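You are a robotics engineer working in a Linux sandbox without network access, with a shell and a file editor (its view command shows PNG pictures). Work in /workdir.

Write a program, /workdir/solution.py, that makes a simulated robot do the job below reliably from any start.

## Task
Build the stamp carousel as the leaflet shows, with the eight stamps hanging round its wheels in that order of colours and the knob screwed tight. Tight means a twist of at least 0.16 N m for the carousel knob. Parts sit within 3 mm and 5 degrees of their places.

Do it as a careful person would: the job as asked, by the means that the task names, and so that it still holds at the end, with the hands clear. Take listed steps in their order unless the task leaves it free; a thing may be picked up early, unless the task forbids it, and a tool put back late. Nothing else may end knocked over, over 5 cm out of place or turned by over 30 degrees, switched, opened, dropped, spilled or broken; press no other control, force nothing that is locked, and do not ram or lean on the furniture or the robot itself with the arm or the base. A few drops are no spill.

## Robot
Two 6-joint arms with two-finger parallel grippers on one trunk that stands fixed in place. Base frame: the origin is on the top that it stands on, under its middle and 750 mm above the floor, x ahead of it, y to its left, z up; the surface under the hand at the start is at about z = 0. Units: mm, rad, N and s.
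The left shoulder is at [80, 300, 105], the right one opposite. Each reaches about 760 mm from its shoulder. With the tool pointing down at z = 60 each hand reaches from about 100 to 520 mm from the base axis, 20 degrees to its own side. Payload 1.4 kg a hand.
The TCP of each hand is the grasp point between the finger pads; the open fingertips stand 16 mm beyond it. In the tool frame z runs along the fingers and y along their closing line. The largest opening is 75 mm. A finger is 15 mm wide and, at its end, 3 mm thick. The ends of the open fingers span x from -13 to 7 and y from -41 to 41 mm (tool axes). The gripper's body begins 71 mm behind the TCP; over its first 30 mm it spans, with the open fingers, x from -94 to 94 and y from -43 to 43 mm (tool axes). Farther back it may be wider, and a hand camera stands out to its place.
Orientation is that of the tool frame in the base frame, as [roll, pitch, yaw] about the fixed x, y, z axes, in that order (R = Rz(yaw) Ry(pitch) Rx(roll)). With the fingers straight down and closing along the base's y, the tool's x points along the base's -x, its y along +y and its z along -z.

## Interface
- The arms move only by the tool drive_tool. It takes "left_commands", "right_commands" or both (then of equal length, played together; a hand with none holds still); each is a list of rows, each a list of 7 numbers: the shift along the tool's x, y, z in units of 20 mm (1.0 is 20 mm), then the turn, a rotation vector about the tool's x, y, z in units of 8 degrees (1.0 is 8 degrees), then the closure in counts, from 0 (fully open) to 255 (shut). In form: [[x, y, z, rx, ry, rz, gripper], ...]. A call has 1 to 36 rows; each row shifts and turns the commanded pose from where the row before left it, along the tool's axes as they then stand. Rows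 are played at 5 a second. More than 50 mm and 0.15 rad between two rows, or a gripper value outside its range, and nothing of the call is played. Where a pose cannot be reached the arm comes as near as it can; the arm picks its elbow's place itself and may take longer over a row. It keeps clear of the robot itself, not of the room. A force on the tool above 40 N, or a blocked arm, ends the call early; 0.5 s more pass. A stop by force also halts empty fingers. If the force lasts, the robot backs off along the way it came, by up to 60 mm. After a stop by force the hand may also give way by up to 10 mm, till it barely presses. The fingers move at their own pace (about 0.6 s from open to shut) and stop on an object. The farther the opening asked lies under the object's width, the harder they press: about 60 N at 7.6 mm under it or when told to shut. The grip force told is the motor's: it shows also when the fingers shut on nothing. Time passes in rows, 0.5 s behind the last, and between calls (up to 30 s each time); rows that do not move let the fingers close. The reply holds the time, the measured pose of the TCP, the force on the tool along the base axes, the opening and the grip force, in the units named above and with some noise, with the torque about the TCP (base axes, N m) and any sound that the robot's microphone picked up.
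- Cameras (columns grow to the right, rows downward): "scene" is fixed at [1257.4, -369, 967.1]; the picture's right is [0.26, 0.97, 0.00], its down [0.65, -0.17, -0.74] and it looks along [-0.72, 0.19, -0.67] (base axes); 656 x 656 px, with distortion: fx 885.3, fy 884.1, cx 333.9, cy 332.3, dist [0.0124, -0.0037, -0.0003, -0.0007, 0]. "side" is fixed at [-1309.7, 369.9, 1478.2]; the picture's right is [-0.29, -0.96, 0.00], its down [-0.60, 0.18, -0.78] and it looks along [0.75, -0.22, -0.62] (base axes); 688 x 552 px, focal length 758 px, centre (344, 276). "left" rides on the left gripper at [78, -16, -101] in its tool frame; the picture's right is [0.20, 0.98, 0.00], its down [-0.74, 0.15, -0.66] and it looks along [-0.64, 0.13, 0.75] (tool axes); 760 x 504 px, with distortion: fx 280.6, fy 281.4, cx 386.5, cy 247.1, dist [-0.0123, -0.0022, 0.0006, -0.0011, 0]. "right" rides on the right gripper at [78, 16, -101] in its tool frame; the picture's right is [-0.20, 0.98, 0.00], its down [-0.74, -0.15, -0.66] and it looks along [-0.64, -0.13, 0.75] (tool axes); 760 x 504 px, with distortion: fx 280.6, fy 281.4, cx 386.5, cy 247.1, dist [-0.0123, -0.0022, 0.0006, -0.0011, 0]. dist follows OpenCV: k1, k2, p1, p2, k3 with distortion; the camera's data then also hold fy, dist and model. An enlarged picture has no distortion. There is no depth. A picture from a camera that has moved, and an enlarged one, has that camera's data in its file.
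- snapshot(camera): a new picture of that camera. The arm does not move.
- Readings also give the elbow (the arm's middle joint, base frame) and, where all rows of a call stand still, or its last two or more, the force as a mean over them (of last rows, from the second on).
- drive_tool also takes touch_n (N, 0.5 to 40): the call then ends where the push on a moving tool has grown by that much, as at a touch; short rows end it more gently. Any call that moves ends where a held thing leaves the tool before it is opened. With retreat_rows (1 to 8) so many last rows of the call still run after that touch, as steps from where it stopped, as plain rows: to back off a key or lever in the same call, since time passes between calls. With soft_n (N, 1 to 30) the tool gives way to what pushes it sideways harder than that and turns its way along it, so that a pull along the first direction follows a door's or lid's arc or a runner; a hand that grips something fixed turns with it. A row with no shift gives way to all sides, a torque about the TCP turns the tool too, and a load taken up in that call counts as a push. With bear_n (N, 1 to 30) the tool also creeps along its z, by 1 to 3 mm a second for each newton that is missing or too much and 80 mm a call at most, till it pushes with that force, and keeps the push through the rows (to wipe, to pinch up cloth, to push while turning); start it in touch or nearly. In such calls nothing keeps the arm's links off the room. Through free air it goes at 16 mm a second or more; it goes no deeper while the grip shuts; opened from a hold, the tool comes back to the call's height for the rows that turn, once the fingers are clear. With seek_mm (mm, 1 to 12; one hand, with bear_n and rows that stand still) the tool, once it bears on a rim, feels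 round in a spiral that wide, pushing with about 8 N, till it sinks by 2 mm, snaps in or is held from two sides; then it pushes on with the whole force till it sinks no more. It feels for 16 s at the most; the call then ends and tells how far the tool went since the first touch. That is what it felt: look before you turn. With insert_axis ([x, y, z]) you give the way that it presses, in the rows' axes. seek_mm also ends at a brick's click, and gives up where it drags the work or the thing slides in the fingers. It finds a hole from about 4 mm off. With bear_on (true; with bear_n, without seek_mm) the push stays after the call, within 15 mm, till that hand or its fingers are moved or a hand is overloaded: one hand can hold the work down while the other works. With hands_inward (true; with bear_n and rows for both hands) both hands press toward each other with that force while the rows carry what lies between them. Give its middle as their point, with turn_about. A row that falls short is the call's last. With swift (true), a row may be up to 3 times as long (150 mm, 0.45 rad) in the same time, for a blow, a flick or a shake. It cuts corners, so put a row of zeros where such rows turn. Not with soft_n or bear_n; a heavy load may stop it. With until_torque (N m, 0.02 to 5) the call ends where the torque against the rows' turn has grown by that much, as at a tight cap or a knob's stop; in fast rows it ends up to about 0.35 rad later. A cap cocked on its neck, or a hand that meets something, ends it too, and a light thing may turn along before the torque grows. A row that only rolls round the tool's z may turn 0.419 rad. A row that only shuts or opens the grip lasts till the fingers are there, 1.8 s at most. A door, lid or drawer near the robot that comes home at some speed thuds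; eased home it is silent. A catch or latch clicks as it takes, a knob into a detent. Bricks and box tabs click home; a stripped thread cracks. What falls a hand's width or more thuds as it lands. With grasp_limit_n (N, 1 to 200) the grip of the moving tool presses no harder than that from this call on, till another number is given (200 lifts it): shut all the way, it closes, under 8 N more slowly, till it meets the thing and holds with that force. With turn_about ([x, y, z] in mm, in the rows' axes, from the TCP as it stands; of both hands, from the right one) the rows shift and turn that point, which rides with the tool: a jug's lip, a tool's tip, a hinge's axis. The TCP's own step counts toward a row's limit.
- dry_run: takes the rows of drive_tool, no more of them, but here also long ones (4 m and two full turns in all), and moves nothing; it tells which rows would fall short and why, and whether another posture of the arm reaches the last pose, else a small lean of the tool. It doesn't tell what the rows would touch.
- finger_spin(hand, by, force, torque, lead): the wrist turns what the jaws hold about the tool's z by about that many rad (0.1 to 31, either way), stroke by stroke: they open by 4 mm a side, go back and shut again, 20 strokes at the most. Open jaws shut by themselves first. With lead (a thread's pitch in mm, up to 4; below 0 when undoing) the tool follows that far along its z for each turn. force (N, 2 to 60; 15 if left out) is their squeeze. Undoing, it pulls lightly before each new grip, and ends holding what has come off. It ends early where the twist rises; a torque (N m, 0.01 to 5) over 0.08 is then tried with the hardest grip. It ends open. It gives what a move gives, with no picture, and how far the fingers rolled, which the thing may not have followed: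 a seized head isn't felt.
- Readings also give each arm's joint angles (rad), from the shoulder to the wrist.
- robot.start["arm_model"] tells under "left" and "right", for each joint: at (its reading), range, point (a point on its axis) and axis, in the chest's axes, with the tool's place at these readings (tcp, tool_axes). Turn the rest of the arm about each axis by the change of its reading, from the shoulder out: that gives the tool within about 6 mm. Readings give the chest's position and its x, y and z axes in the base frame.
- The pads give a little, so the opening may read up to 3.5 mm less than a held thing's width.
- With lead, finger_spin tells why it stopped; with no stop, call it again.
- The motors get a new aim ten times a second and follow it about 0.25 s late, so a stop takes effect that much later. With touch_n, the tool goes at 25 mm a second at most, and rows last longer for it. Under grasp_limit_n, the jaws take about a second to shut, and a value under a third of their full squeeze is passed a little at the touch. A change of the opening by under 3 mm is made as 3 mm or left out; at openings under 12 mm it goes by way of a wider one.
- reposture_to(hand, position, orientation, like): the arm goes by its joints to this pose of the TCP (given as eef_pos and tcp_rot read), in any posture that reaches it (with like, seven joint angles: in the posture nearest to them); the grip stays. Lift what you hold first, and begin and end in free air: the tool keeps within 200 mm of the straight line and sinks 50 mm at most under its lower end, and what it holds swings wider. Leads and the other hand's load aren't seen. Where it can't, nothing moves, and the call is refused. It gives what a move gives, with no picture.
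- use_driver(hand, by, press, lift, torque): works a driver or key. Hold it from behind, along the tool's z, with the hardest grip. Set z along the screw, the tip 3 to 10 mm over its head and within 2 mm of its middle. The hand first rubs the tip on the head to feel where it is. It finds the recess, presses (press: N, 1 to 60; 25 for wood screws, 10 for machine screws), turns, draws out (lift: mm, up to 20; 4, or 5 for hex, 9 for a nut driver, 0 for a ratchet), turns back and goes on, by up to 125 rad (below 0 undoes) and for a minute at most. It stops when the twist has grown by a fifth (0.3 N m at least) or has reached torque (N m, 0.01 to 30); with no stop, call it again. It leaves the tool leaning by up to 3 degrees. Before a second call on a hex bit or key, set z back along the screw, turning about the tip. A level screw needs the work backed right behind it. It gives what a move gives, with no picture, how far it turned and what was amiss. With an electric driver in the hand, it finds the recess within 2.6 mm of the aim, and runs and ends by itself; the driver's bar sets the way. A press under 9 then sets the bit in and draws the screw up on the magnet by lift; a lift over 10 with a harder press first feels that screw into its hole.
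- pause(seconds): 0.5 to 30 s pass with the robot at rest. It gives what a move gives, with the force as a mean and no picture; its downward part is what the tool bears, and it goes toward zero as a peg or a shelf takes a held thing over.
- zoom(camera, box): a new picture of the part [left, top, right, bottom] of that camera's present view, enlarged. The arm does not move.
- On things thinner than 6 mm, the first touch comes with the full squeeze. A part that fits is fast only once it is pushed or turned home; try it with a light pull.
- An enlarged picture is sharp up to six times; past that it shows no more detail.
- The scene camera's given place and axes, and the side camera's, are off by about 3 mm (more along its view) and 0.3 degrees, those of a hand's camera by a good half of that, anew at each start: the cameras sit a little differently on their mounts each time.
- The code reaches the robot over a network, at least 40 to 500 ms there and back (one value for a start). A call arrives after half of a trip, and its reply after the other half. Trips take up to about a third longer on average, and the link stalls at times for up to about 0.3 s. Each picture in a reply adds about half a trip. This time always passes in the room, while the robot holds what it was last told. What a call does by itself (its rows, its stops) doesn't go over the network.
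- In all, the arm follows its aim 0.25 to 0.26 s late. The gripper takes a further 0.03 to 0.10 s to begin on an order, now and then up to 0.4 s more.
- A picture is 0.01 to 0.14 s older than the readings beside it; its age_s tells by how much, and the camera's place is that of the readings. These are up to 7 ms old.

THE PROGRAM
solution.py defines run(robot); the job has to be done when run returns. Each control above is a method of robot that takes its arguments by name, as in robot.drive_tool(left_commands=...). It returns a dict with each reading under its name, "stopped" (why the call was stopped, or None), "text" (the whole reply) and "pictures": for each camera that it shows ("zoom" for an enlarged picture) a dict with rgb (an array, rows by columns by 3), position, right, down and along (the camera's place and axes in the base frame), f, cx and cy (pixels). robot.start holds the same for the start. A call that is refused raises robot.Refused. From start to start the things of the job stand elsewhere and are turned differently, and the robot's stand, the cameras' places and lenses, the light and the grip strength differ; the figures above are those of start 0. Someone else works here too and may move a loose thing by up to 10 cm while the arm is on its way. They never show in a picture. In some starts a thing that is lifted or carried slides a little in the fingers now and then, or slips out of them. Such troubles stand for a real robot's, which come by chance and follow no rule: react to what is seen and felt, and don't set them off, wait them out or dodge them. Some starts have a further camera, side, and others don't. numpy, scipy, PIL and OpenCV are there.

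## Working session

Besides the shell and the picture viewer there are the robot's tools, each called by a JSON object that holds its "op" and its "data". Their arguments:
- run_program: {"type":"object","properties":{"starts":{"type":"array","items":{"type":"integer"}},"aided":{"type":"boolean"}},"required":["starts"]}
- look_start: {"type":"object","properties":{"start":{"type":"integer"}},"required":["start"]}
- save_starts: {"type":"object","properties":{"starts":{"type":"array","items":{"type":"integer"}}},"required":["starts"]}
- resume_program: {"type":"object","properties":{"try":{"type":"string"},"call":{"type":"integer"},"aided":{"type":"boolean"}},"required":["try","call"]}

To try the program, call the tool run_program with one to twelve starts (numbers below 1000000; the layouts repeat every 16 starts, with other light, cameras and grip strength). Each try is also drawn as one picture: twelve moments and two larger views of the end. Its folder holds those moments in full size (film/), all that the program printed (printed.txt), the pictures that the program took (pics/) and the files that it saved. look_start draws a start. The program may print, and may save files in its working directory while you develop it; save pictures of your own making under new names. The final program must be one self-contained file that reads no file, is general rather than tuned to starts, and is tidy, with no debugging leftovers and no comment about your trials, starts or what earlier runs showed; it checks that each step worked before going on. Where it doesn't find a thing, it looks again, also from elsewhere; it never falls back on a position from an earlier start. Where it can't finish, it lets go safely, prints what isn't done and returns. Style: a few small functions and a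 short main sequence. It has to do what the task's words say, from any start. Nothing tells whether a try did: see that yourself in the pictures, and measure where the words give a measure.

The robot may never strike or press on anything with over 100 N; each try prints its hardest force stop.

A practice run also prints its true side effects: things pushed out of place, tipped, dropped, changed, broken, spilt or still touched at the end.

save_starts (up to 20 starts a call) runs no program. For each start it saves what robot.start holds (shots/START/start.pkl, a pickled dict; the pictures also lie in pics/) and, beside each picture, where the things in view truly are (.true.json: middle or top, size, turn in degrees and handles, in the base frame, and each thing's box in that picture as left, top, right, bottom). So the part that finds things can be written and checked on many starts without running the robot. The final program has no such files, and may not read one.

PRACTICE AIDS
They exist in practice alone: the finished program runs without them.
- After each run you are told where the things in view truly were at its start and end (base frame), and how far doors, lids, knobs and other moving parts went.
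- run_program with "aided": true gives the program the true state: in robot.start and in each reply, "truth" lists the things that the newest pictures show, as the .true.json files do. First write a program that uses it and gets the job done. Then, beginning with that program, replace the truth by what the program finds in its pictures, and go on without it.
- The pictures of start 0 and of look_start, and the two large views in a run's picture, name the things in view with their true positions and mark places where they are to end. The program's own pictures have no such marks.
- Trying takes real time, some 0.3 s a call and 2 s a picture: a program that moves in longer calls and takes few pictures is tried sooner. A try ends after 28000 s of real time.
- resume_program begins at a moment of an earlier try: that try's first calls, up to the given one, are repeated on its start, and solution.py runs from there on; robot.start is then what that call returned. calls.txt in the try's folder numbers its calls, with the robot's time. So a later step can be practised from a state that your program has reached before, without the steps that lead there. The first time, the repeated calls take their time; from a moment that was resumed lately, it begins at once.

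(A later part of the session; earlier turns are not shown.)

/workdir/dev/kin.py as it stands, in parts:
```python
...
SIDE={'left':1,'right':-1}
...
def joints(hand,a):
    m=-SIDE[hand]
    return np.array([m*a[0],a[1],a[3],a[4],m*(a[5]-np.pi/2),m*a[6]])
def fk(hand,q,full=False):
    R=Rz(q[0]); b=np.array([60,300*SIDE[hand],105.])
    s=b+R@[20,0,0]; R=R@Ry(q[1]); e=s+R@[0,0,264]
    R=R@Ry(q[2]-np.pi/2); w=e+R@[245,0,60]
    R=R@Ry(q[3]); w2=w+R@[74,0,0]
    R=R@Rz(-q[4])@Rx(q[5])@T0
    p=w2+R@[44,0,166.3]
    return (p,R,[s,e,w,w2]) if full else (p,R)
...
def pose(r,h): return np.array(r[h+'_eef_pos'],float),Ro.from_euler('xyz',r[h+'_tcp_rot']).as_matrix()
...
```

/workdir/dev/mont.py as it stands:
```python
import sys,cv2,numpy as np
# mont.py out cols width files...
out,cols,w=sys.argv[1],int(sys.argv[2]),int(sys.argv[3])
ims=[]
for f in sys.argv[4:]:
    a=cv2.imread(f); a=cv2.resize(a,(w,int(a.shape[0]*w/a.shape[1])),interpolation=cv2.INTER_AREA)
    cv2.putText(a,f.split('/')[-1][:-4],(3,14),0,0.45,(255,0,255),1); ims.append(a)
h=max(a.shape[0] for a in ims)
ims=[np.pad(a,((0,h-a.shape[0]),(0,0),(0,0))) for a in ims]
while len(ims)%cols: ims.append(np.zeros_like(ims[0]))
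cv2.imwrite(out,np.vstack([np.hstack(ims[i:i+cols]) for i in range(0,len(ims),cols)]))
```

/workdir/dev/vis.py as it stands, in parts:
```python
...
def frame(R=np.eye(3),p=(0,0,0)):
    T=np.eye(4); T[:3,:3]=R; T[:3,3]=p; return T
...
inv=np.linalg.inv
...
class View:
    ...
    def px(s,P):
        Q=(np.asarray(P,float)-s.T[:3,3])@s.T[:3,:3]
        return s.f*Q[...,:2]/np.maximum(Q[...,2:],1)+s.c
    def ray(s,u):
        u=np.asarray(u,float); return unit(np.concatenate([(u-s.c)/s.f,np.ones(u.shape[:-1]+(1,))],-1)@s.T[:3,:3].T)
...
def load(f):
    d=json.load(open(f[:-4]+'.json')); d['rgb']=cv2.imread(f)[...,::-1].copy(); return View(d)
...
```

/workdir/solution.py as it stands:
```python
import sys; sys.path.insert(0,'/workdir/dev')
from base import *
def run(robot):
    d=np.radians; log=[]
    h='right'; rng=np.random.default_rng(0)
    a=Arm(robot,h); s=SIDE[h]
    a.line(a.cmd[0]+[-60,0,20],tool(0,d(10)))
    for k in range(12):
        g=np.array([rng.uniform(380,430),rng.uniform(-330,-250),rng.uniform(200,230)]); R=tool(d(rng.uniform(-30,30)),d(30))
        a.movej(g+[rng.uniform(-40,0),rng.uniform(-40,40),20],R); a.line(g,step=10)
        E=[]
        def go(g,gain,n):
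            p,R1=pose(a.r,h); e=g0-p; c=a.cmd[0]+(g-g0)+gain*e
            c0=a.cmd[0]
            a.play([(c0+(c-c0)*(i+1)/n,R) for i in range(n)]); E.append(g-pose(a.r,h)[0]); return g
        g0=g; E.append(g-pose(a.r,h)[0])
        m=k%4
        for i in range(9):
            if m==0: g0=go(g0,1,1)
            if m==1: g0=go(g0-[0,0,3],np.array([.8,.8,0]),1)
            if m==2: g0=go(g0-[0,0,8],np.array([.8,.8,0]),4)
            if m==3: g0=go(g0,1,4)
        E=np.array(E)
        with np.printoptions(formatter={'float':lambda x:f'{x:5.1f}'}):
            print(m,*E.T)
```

{"op": "run_program", "data": {"starts": [4], "aided": true}}

```text
start 4: the program ran to its end; ended at 185 s after 133 calls; force stops 0; side effects: none; picture: runs/009_start4/film.png
truly, at the start (base frame, mm): carousel foot middle [271.0, 133.0, 91.0], turned -177.0 degrees; spacer tube middle [254.0, 459.0, 28.0], turned 148.0 degrees; large stamp wheel middle [421.0, 320.0, 19.0], turned 7.0 degrees; urgent stamp middle [284.0, -68.0, 43.0], turned -93.0 degrees; shipped stamp middle [186.0, 279.0, 43.0], turned 16.0 degrees; checked stamp middle [215.0, -129.0, 43.0], turned -93.0 degrees; draft stamp middle [265.0, 256.0, 43.0], turned 72.0 degrees; void stamp middle [315.0, 291.0, 43.0], turned 85.0 degrees; spacer tube middle [246.0, -196.0, 36.0], turned -93.0 degrees; small stamp wheel middle [415.0, -69.0, 19.0], turned -6.0 degrees; filed stamp middle [219.0, 331.0, 43.0], turned -101.0 degrees; received stamp middle [219.0, -64.0, 43.0], turned -93.0 degrees; export stamp middle [430.0, -213.0, 43.0], turned -25.0 degrees; carousel knob middle [373.0, -274.0, 12.0], turned 74.0 degrees; left stamp board middle [315.0, 325.0, 12.0], turned -90.0 degrees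; ballpoint pen middle [271.0, -320.0, 4.0], turned -172.0 degrees
truly, at the end (base frame, mm): carousel foot middle [271.0, 133.0, 91.0], turned -177.0 degrees; spacer tube middle [254.0, 459.0, 28.0], turned 148.0 degrees; large stamp wheel middle [421.0, 320.0, 19.0], turned 7.0 degrees; urgent stamp middle [284.0, -68.0, 43.0], turned -93.0 degrees; shipped stamp middle [186.0, 279.0, 43.0], turned 16.0 degrees; checked stamp middle [215.0, -129.0, 43.0], turned -93.0 degrees; draft stamp middle [265.0, 256.0, 43.0], turned 72.0 degrees; void stamp middle [315.0, 291.0, 43.0], turned 85.0 degrees; spacer tube middle [246.0, -196.0, 36.0], turned -93.0 degrees; small stamp wheel middle [415.0, -69.0, 19.0], turned -6.0 degrees; filed stamp middle [219.0, 331.0, 43.0], turned -101.0 degrees; received stamp middle [219.0, -64.0, 43.0], turned -93.0 degrees; export stamp middle [430.0, -213.0, 43.0], turned -25.0 degrees; carousel knob middle [373.0, -274.0, 12.0], turned 74.0 degrees; left stamp board middle [315.0, 325.0, 12.0], turned -90.0 degrees; right stamp board middle [325.0, -135.0, 12.0], turned -93.0 degrees
0 [  0.0   0.0   0.0  -1.5  -1.4  -0.7   1.2   1.2   1.2   0.7] [ -0.1  -0.2  -0.2  -0.1  -0.1  -0.0   0.1   0.2   0.3   0.6] [  2.0   2.0   1.9  -0.7  -0.8  -2.3  -0.9  -0.8  -0.8  -0.9]
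1 [ -0.7   0.3   0.4  -0.1   0.1  -0.7  -0.3  -0.4   0.0   0.4] [  2.0  -0.1   0.1  -0.0  -0.2   0.3  -0.6  -0.2  -0.3  -0.0] [  2.1   1.2   1.6   1.1   2.2   1.9   2.3   2.4   2.5   2.0]
2 [ -0.0  -1.4  -0.7   1.4  -0.7  -0.4   0.8   0.5  -0.3  -0.5] [ -1.3  -0.1  -0.6   1.1   1.3   0.2  -0.3  -0.3   0.3   0.3] [ -1.8  -0.5   1.3   3.2   0.1   2.7   2.5   2.3   0.9  -0.6]
3 [  2.1   0.6  -0.9  -1.7  -1.1  -0.3  -0.5  -0.4   0.6   0.1] [ -0.3   0.0   0.6  -0.5   0.6   0.3  -0.5  -0.4   0.2   0.7] [ -2.1  -1.3  -0.3  -0.3   0.4   1.6   1.8   1.7   1.6  -0.6]
0 [  2.0  -0.7  -0.2  -0.2  -0.0  -0.1  -1.6  -1.6  -1.5  -0.5] [  0.7   0.9   0.6  -0.9  -0.2   0.3  -0.5  -0.1  -0.4  -0.0] [ -5.5   0.4   1.0   1.1   1.3   1.3  -0.3  -0.4  -0.4   1.4]
1 [ -1.6  -1.0  -0.3  -1.0   0.4   0.7   0.2  -0.5   0.4  -0.2] [  1.4   0.2   0.1   0.2  -0.3  -0.5   0.1   0.0   0.1   0.2] [ -4.2  -3.8  -0.5  -0.3   2.0   2.1   1.2   0.8   2.1   0.8]
2 [  1.2  -0.9  -1.2  -0.4   0.1  -0.0  -0.0   0.9   0.4  -0.4] [  1.7   0.4  -0.9  -0.7  -0.3   0.3   0.3  -0.2  -0.8   0.4] [ -4.6  -5.8   0.5  -0.8   1.3   0.7  -0.4   0.7  -0.1  -0.6]
3 [  3.9  -2.6  -2.2  -0.5  -0.4  -0.7  -0.4   0.1   0.0   0.7] [ -1.7   1.0   0.8   0.9   0.6   0.0   0.1  -0.6  -0.6   0.2] [  0.7  -2.3   0.1   2.4   2.1   0.6   0.4  -0.3  -0.4  -0.6]
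0 [  0.9   0.1   0.2   0.1   0.0  -0.9  -0.8  -0.5   0.3   0.3] [  0.4   0.4   0.3   0.4   0.2  -1.4  -1.3   0.0  -0.2   0.0] [ -1.7   0.8   0.8   0.8   0.6  -1.7  -1.8  -0.6   2.4   2.4]
1 [  2.3  -0.6  -0.9  -0.4  -0.7  -0.7  -0.8   0.0   1.0   0.4] [  0.4  -0.6  -0.6  -0.4   0.7  -0.6  -0.6  -0.4  -0.1  -0.4] [ -5.7  -6.1  -4.9  -3.3  -2.0  -0.2  -0.2   0.4   0.7   0.7]
2 [  4.1  -2.0  -1.8  -1.5   0.2   0.3  -0.1  -0.2  -0.4  -0.7] [ -0.4  -0.2   0.1  -0.1   0.2   0.2   0.3   0.2   1.0  -0.1] [ -2.7  -6.1  -2.0   0.2  -0.1  -0.3  -0.6   0.7   0.5  -2.0]
3 [ -0.4  -0.6  -0.6  -0.1   0.8   0.7   0.7   0.6   0.5   0.5] [ -0.6   0.5   0.5   0.5   0.1   0.2  -0.0  -0.2   0.4  -0.0] [  0.8   0.6   0.6  -0.0  -0.4  -0.4  -0.4  -0.4  -0.4  -0.5]
```

```bash
cd /workdir; ls runs/003_start1/pics runs/004_start1/pics runs/005_start5/pics | head -120 | tr '\n' ' '; python3 dev/mont.py /tmp/m.png 2 760 shots/7/pics/000_left.png shots/7/pics/000_right.png runs/006_start12/pics/$(ls runs/006_start12/pics | grep png | sed -n 8p) runs/006_start12/pics/$(ls runs/006_start12/pics | grep png | sed -n 45p)
```

```text
runs/003_start1/pics: 000_left.json 000_left.png 000_right.json 000_right.png 000_scene.json 000_scene.png 000_side.json 000_side.png  runs/004_start1/pics: 000_left.json 000_left.png 000_right.json 000_right.png 000_scene.json 000_scene.png 000_side.json 000_side.png 021_zoom.json 021_zoom.png 024_zoom.json 024_zoom.png 027_zoom.json 027_zoom.png 029_zoom.json 029_zoom.png 030_right.json 030_right.png 031_zoom.json 031_zoom.png  runs/005_start5/pics: 000_left.json 000_left.png 000_right.json 000_right.png 000_scene.json 000_scene.png 000_side.json 000_side.png 001_zoom.json 001_zoom.png 002_zoom.json 002_zoom.png 003_zoom.json 003_zoom.png 004_zoom.json 004_zoom.png 005_zoom.json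 005_zoom.png 006_zoom.json 006_zoom.png 012_right.json 012_right.png 013_zoom.json 013_zoom.png 
```

View /tmp/m.png

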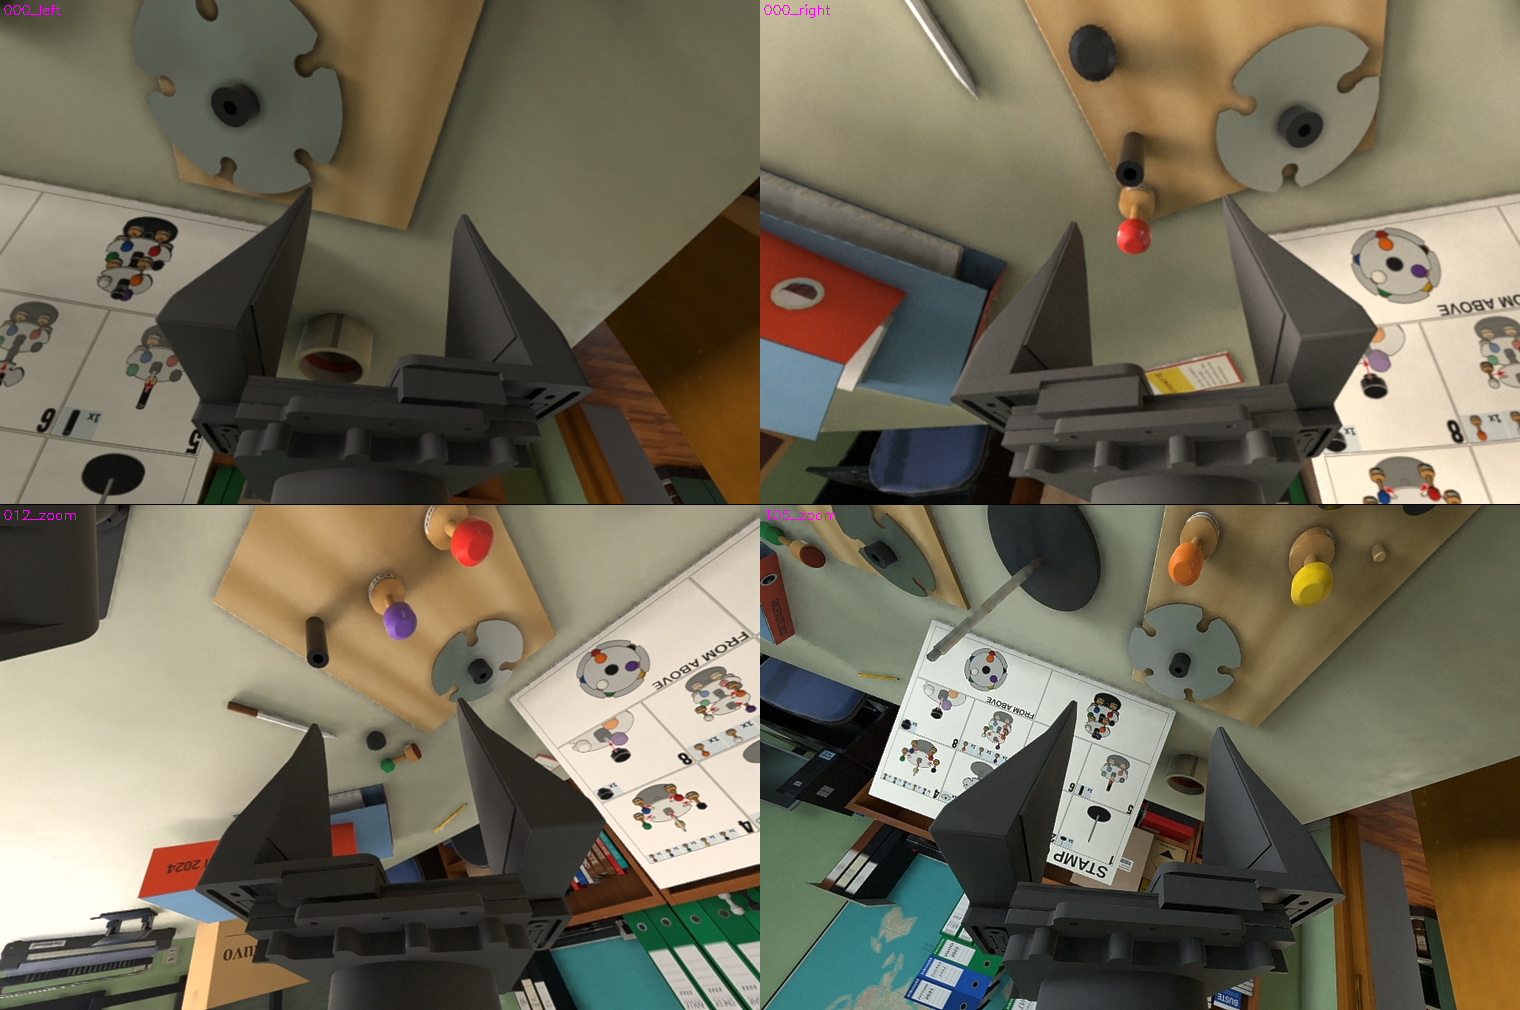

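```bash
cd /workdir/dev; cat > g1.py <<'E'
from vis import *
from kin import *
import pickle
log=pickle.load(open('../runs/006_start12/log.pkl','rb'))
for h in SIDE:
    L=[e for e in log if e['h']==h]
    A=np.array([e['pic']['rgb'] for e in L[:22]],float)
    sd=A.max(0).max(2); mean=A.mean(0)
    e=L[0]; v=View(e['pic']); p,R=pose(e['r'],h); M=inv(frame(R,p))@v.T; v.T=M
    print(h,M.round(3),v.f,v.c)
    im=np.clip(mean*2,0,255).astype(np.uint8)[...,::-1].copy()
    im=cv2.resize(im,None,fx=2,fy=2,interpolation=cv2.INTER_CUBIC)
    for s in (1,-1):
        for x in range(-100,11,10):
            for z in range(-70,21,10):
                u=v.px([x,s*37.5,z])*2+.5
                cv2.circle(im,tuple(u.astype(int)),2,(0,255,0) if x==0 or z==0 else (255,0,255),-1)
    cv2.imwrite(f'/tmp/{h}.png',im[300:,250:1350])
E
python3 g1.py; python3 mont.py /tmp/m.png 1 1100 /tmp/right.png /tmp/left.png; python3 mont.py /tmp/m2.png 3 620 ../runs/004_start1/pics/02*zoom.png ../runs/004_start1/pics/031_zoom.png ../runs/005_start5/pics/013_zoom.png
```

```text
left [[   0.2    -0.74   -0.64   76.55]
 [   0.98    0.15    0.13  -15.93]
 [   0.     -0.66    0.75 -100.68]
 [   0.      0.      0.      1.  ]] 264.9 [384.7 247.9]
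right [[  -0.2    -0.74   -0.64   77.79]
 [   0.98   -0.15   -0.13   16.5 ]
 [   0.     -0.66    0.76 -101.5 ]
 [   0.      0.      0.      1.  ]] 264.9 [384.7 247.9]
```

View /tmp/m.png

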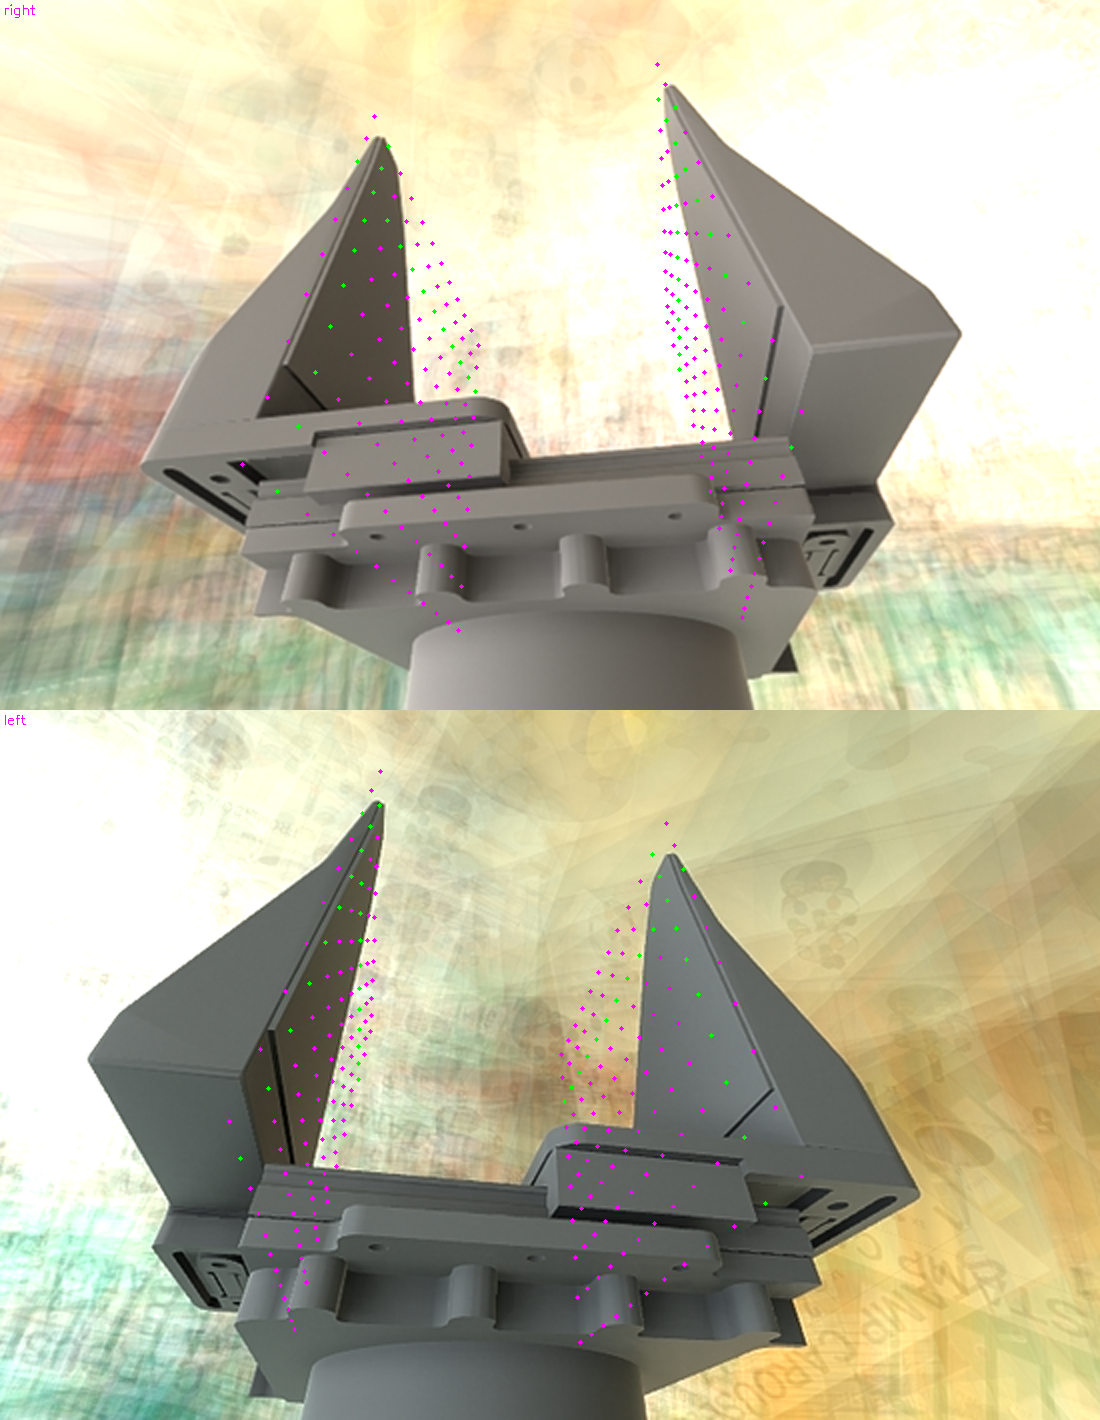

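View /tmp/m2.png

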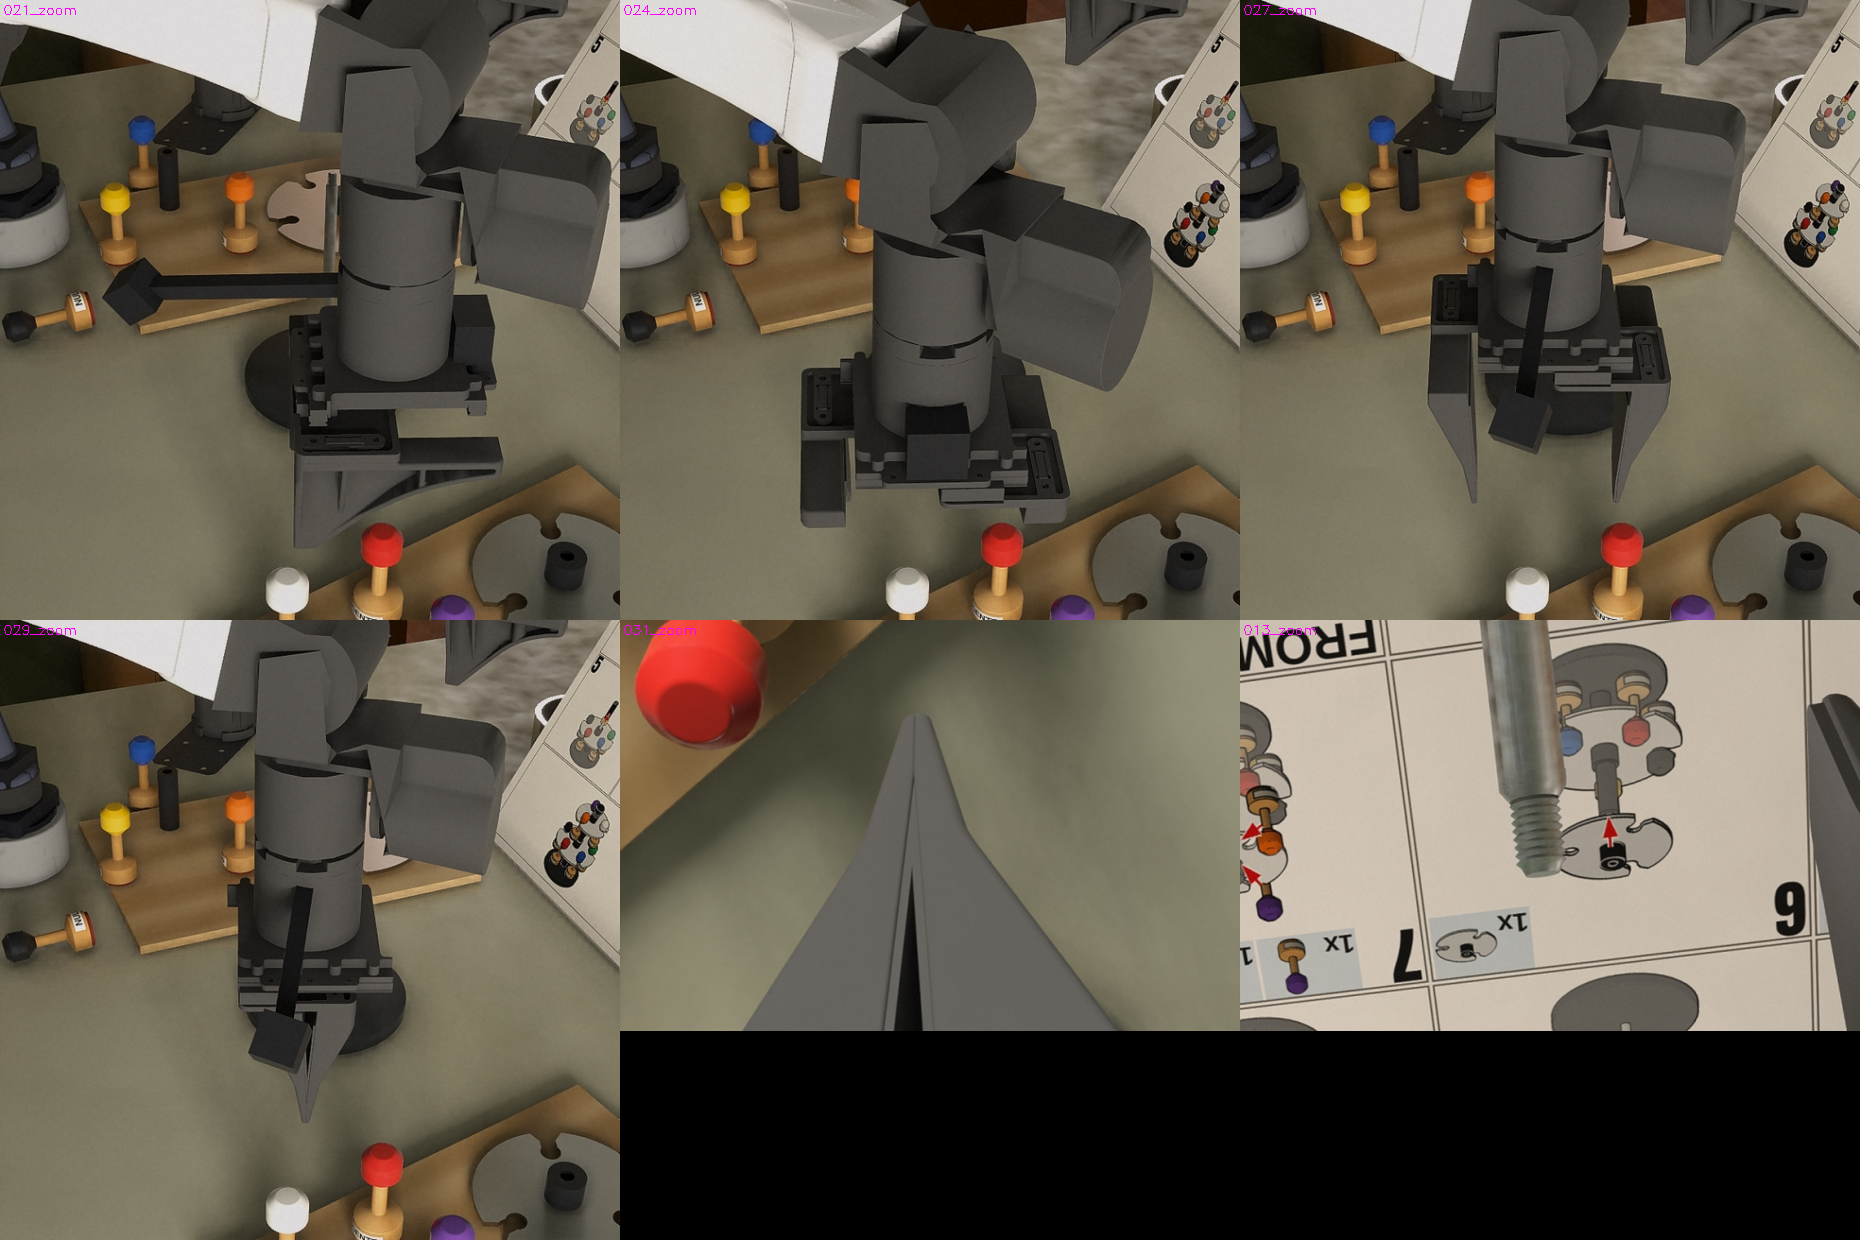

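```bash
cd /workdir/dev; cat > g2.py <<'E'
from vis import *
from kin import *
import pickle
log=pickle.load(open('../runs/006_start12/log.pkl','rb'))
def hit(v,u,ax,c):
    d=v.ray((np.array(u)+[250,300]-.5)/2); o=v.T[:3,3]; return o+d*(c-o[ax])/d[ax]
for h,dy in (('right',0),('left',710)):
    e=[e for e in log if e['h']==h][0]; v=View(e['pic']); p,R=pose(e['r'],h); v.T=inv(frame(R,p))@v.T
    if h=='right':
        for u in ((382,138),(400,175),(406,260),(415,400),(287,362),(257,417),(325,408)): print('inner-',hit(v,u,1,-37.5))
        for u in ((665,88),(668,130),(690,250),(732,438),(780,307),(790,436)): print('inner+',hit(v,u,1,37.5))
        for u in ((672,87),(725,145),(930,290),(961,333),(812,348),(378,138),(330,220),(200,355),(142,465),(480,398),(240,550),(810,490),(815,585)): print('x7',u,hit(v,u,0,7))
    else:
        for u in ((668,855),(652,885),(642,1000),(633,1128),(772,1090)): print('inner+',hit(v,np.array(u)-[0,710],1,37.5))
        for u in ((383,803),(383,840),(360,980),(315,1165),(271,1030)): print('inner-',hit(v,np.array(u)-[0,710],1,-37.5))
E
python3 g2.py; grep -n "" ../runs/004_start1/printed.txt | tail -22 | cut -c1-200; cat ../runs/004_start1/pics/021_zoom.json
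```

```text
inner- [  3.94 -37.5   18.59]
inner- [ -9.89 -37.5   19.27]
inner- [-24.64 -37.5   -0.89]
inner- [-46.11 -37.5  -31.32]
inner- [  8.58 -37.5  -53.05]
inner- [ 10.65 -37.5  -63.49]
inner- [ -6.18 -37.5  -53.62]
inner+ [ 8.48 37.5  11.1 ]
inner+ [-2.26 37.5   8.89]
inner+ [-21.69  37.5  -14.02]
inner+ [-40.36  37.5  -50.79]
inner+ [ 18.03  37.5  -60.33]
inner+ [  1.23  37.5  -69.05]
x7 (672, 87) [ 7.   39.6  13.39]
x7 (725, 145) [  7.    44.85 -12.33]
x7 (930, 290) [  7.    61.94 -52.89]
x7 (961, 333) [  7.    61.85 -60.14]
x7 (812, 348) [  7.    43.05 -59.96]
x7 (378, 138) [  7.   -36.45  13.96]
x7 (330, 220) [  7.   -41.22 -16.36]
x7 (200, 355) [  7.   -57.11 -48.24]
x7 (142, 465) [  7.   -57.31 -67.31]
x7 (480, 398) [  7.    -4.2  -62.18]
x7 (240, 550) [  7.   -35.33 -79.74]
x7 (810, 490) [  7.    35.83 -77.71]
x7 (815, 585) [  7.    32.84 -86.59]
inner+ [ 6.23 37.5  11.04]
inner+ [-4.65 37.5  11.96]
inner+ [-24.25  37.5  -12.17]
inner+ [-43.08  37.5  -37.55]
inner+ [ 10.76  37.5  -57.47]
inner- [ -2.47 -37.5   25.63]
inner- [-16.5  -37.5   28.27]
inner- [-46.35 -37.5    0.18]
inner- [-59.91 -37.5  -46.08]
inner- [  9.17 -37.5  -56.29]
4: 5.1 p [ 398.7 -299.7  141.7] err [-1.3  0.3  1.7] rot [ 0.09 -0.23 -0.09] dq [-0.01 -0.51  0.32 -0.03 -0.09  0.09] F [-0.7, -0.9, -0.3] 74.9 None
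5: 6.3 p [ 400.3 -299.7  122.6] err [0.3 0.3 3.6] rot [ 0.09 -0.23 -0.09] dq [-0.01 -0.1  -0.71  0.59 -0.09  0.09] F [0.9, -0.2, 0.1] 74.9 None
6: 8.5 p [ 301.3 -300.   139.4] err [ 1.3  0.  -0.6] rot [ 0.09  0.63 -0.09] dq [-0.07  0.85 -0.65  0.43 -0.09  0.02] F [0.9, -0.7, 0.6] 74.9 None
7: 11.2 p [ 398.3 -300.1  141. ] err [-1.7 -0.1  1. ] rot [ 0.09 -0.29 -0.15] dq [-0.07 -0.7   0.74 -0.33 -0.09  0.08] F [-1.2, -0.6, 0.2] 74.9 None
8: 13.2 p [ 398.5 -399.8  141.3] err [-1.5  0.2  1.3] rot [-0.21 -0.23 -0.15] dq [ 0.02 -0.65  0.64 -0.27  0.14  0.17] F [-1.7, 0.5, -0.8] 74.9 None
9: 15.2 p [ 400.5 -301.3  136.6] err [ 0.5 -1.3 -3.4] rot [0.09 0.92 0.21] dq [-0.21  0.97 -0.48  0.42 -0.08 -0.41] F [1.5, 0.1, 0.8] 74.9 None
10: 18.1 p [ 401.1 -298.6  137.2] err [ 1.1  1.4 -2.8] rot [0.1  0.79 0.48] dq [ 0.26  1.03 -0.7   0.46 -0.02 -0.22] F [1.3, 0.3, 1.0] 74.9 None
11: 21.3 p [ 398.  -301.   141.2] err [-2.  -1.   1.2] rot [ 0.02 -0.17 -0.61] dq [-0.23 -0.65  0.64 -0.16 -0.02  0.38] F [-2.0, 0.3, -1.9] 74.9 None
12: 24.9 p [ 601.6 -300.3  194.9] err [ 1.6 -0.3 -5.1] rot [ 0.22  0.87 -0.  ] dq [-0.1   0.92 -0.7   0.65 -0.2   0.14] F [1.1, 0.6, 0.0] 74.9 None
13: 30.3 p [ 303.6 -201.4  255.3] err [ 3.6 -1.4  5.3] rot [ 0.12 -0.64 -0.61] dq [-0.39  0.5  -0.93 -0.23  0.22  0.06] F [1.1, -0.7, 0.3] 74.9 None
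14: 36.7 p [ 398.9 -298.2  131. ] err [-1.1  1.8  1. ] rot [ 0.38 -0.4   0.49] dq [ 0.16 -0.66  0.66 -0.4  -0.38 -0.33] F [-1.8, -1.2, -1.8] 74.9 None
15:112.51393398248963
16: 38.3 p [ 401.9 -300.5  131.1] err [ 1.9 -0.5  1.1] rot [ 0.45 -0.56 -0.59] dq [-0.34 -0.06 -0.29 -0.24 -0.43  0.26] F [0.4, 0.1, 0.5] 74.9 None
17: 42.8 p [ 400.6 -298.6  127.2] err [ 0.6  1.4 -2.8] rot [0.28 0.65 0.82] dq [ 0.19  0.86 -0.44  0.26 -0.2  -0.63] F [1.7, 0.9, 0.9] 74.9 None
18: 50.0 p [ 400.5 -300.5  127.2] err [ 0.5 -0.5 -2.8] rot [ 0.23  0.5  -0.29] dq [-0.23  0.57 -0.13  0.03 -0.29  0.06] F [1.5, 0.2, 0.2] 74.9 None
19: 51.9 p [ 400.4 -300.3  127.2] err [ 0.4 -0.3 -2.8] rot [ 0.23  0.5  -0.18] dq [-0.2   0.54 -0.08  0.02 -0.29 -0.02] F [0.6, -0.4, -1.0] 0.0 None
20:(505, 760, 3) 1180.5 381.7 282.2
21:200 54.4 p [ 400.4 -300.2  127.2] err [ 0.4 -0.2 -2.8] rot [ 0.23  0.5  -0.18] dq [-0.18  0.54 -0.09  0.02 -0.29 -0.01] F [0.8, 0.5, 0.9] 16.0 None
22:150 55.6 p [ 400.3 -300.2  127.2] err [ 0.3 -0.2 -2.8] rot [ 0.23  0.5  -0.18] dq [-0.18  0.52 -0.06  0.01 -0.29 -0.  ] F [0.7, -0.2, -0.7] 30.8 None
23:100 56.8 p [ 400.3 -300.2  127.2] err [ 0.3 -0.2 -2.8] rot [ 0.23  0.5  -0.18] dq [-0.18  0.52 -0.06  0.01 -0.29 -0.  ] F [0.4, -0.9, 1.1] 46.0 None
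24:50 58.0 p [ 400.3 -300.2  127.2] err [ 0.3 -0.2 -2.8] rot [ 0.23  0.5  -0.18] dq [-0.18  0.52 -0.06  0.01 -0.29 -0.  ] F [0.4, 0.2, -0.1] 60.1 None
25:0 59.2 p [ 400.3 -300.1  127.2] err [ 0.3 -0.1 -2.8] rot [ 0.23  0.5  -0.18] dq [-0.16  0.52 -0.06  0.01 -0.29  0.01] F [0.8, -0.4, 0.5] 74.9 None
{"position": [608.7, -803.5, 629.5], "right": [0.911, 0.4124, 0.0], "down": [0.2393, -0.5286, -0.8144], "along": [-0.3359, 0.7419, -0.5803], "f": 1414.9, "cx": 291.1, "cy": 308.4, "age_s": 0.085}
```

```bash
mkdir -p /workdir/src; cd /workdir; python3 - <<'E'
import pickle,sys
sys.path.insert(0,'dev')
from kin import *
np.set_printoptions(precision=1,suppress=True,linewidth=200)
for s in range(16):
    d=pickle.load(open(f'shots/{s}/start.pkl','rb'))
    print(s,d['chest position'],d['left_eef_pos'],d['right_eef_pos'],[fk(h,joints(h,d[h+'_joint angles']))[0]-d[h+'_eef_pos'] for h in SIDE],d['pictures']['left']['rgb'].shape,d['pictures']['left']['f'])
print(d.keys(), d['pictures']['left'].keys())
E
```

```text
0 [-0.0, -0.0, 105.0] [301.3, 296.0, 144.1] [396.8, -294.8, 119.0] [array([0. , 0. , 0.1]), array([-0.4, -0.3, -0.5])] (504, 760, 3) 280.6
1 [-0.1, -0.1, 105.1] [305.1, 295.8, 130.3] [396.9, -295.6, 119.1] [array([-0. , -0.2, -0.2]), array([ 0.2, -0. , -0.2])] (504, 760, 3) 280.6
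2 [0.1, -0.0, 105.0] [304.8, 295.4, 126.4] [397.5, -295.3, 119.0] [array([ 0.5, -0.2, -0.6]), array([ 0.1,  0.3, -0.1])] (504, 760, 3) 280.6
3 [0.1, 0.0, 104.9] [305.5, 295.7, 121.5] [395.8, -295.7, 125.6] [array([-0.1,  0.2,  0.1]), array([-0.5,  0.1,  0.2])] (504, 760, 3) 280.6
4 [-0.0, 0.1, 105.1] [395.8, 295.5, 113.3] [397.2, -295.4, 119.6] [array([ 0.1,  0.2, -0.3]), array([-0.1,  0. , -0.5])] (504, 760, 3) 280.6
5 [0.1, -0.2, 104.9] [305.2, 296.0, 123.8] [396.0, -295.4, 119.3] [array([-0.2,  0.1,  0.2]), array([ 0.4, -0.2, -0.3])] (504, 760, 3) 280.6
6 [-0.0, -0.1, 105.0] [301.7, 295.4, 142.6] [397.1, -294.9, 119.3] [array([-0.3,  0.2, -0.1]), array([ 0. , -0.2, -0.3])] (504, 760, 3) 280.6
7 [0.0, 0.1, 105.0] [397.8, 295.2, 114.9] [397.3, -295.7, 122.0] [array([-0.1, -0.1,  0.1]), array([-0.1, -0.4, -0.1])] (504, 760, 3) 280.6
8 [-0.1, 0.0, 105.0] [305.1, 296.1, 126.4] [393.6, -295.5, 125.4] [array([-0. ,  0. , -0.3]), array([-0.1,  0.3, -0.2])] (504, 760, 3) 280.6
9 [0.0, 0.0, 105.2] [397.4, 295.5, 112.8] [398.3, -295.8, 118.9] [array([ 0.1,  0.2, -0.2]), array([-0.2,  0.1, -0.1])] (504, 760, 3) 280.6
10 [-0.0, -0.1, 105.0] [234.2, 501.3, 115.9] [397.0, -295.7, 123.0] [array([-0. ,  0.1, -0.1]), array([-0.1,  0.3, -0.3])] (504, 760, 3) 280.6
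11 [0.0, 0.0, 105.0] [397.1, 295.4, 112.3] [396.6, -294.9, 118.8] [array([ 0.5, -0.4, -0.2]), array([ 0.1,  0.1, -0.2])] (504, 760, 3) 280.6
12 [-0.1, -0.1, 105.1] [398.0, 295.9, 119.6] [397.2, -295.0, 118.9] [array([-0.1, -0.2,  0.1]), array([ 0.4, -0.1,  0.6])] (504, 760, 3) 280.6
13 [-0.1, 0.0, 105.2] [303.7, 296.0, 139.6] [396.9, -296.0, 119.2] [array([-0. , -0.2,  0.1]), array([ 0.2,  0.3, -0.2])] (504, 760, 3) 280.6
14 [-0.2, 0.2, 105.2] [304.7, 295.7, 126.4] [394.9, -295.3, 124.7] [array([-0.1, -0. , -0.2]), array([-0. , -0. , -0.3])] (504, 760, 3) 280.6
15 [0.0, -0.0, 104.9] [305.0, 296.4, 131.8] [396.2, -294.8, 119.2] [array([0.1, 0.1, 0.1]), array([ 0.2, -0.3, -0.2])] (504, 760, 3) 280.6
dict_keys(['stopped', 'text', 'time', 'left_eef_pos', 'left_tcp_rot', 'left_ft_force', 'left_ft_torque', 'left_finger_gap', 'left_gripper_force', 'left_joint angles', 'left_elbow', 'right_eef_pos', 'right_tcp_rot', 'right_ft_force', 'right_ft_torque', 'right_finger_gap', 'right_gripper_force', 'right_joint angles', 'right_elbow', 'chest position', 'chest axes', 'pictures', 'arm_model']) dict_keys(['position', 'right', 'down', 'along', 'f', 'cx', 'cy', 'fy', 'dist', 'model', 'age_s', 'rgb'])
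```

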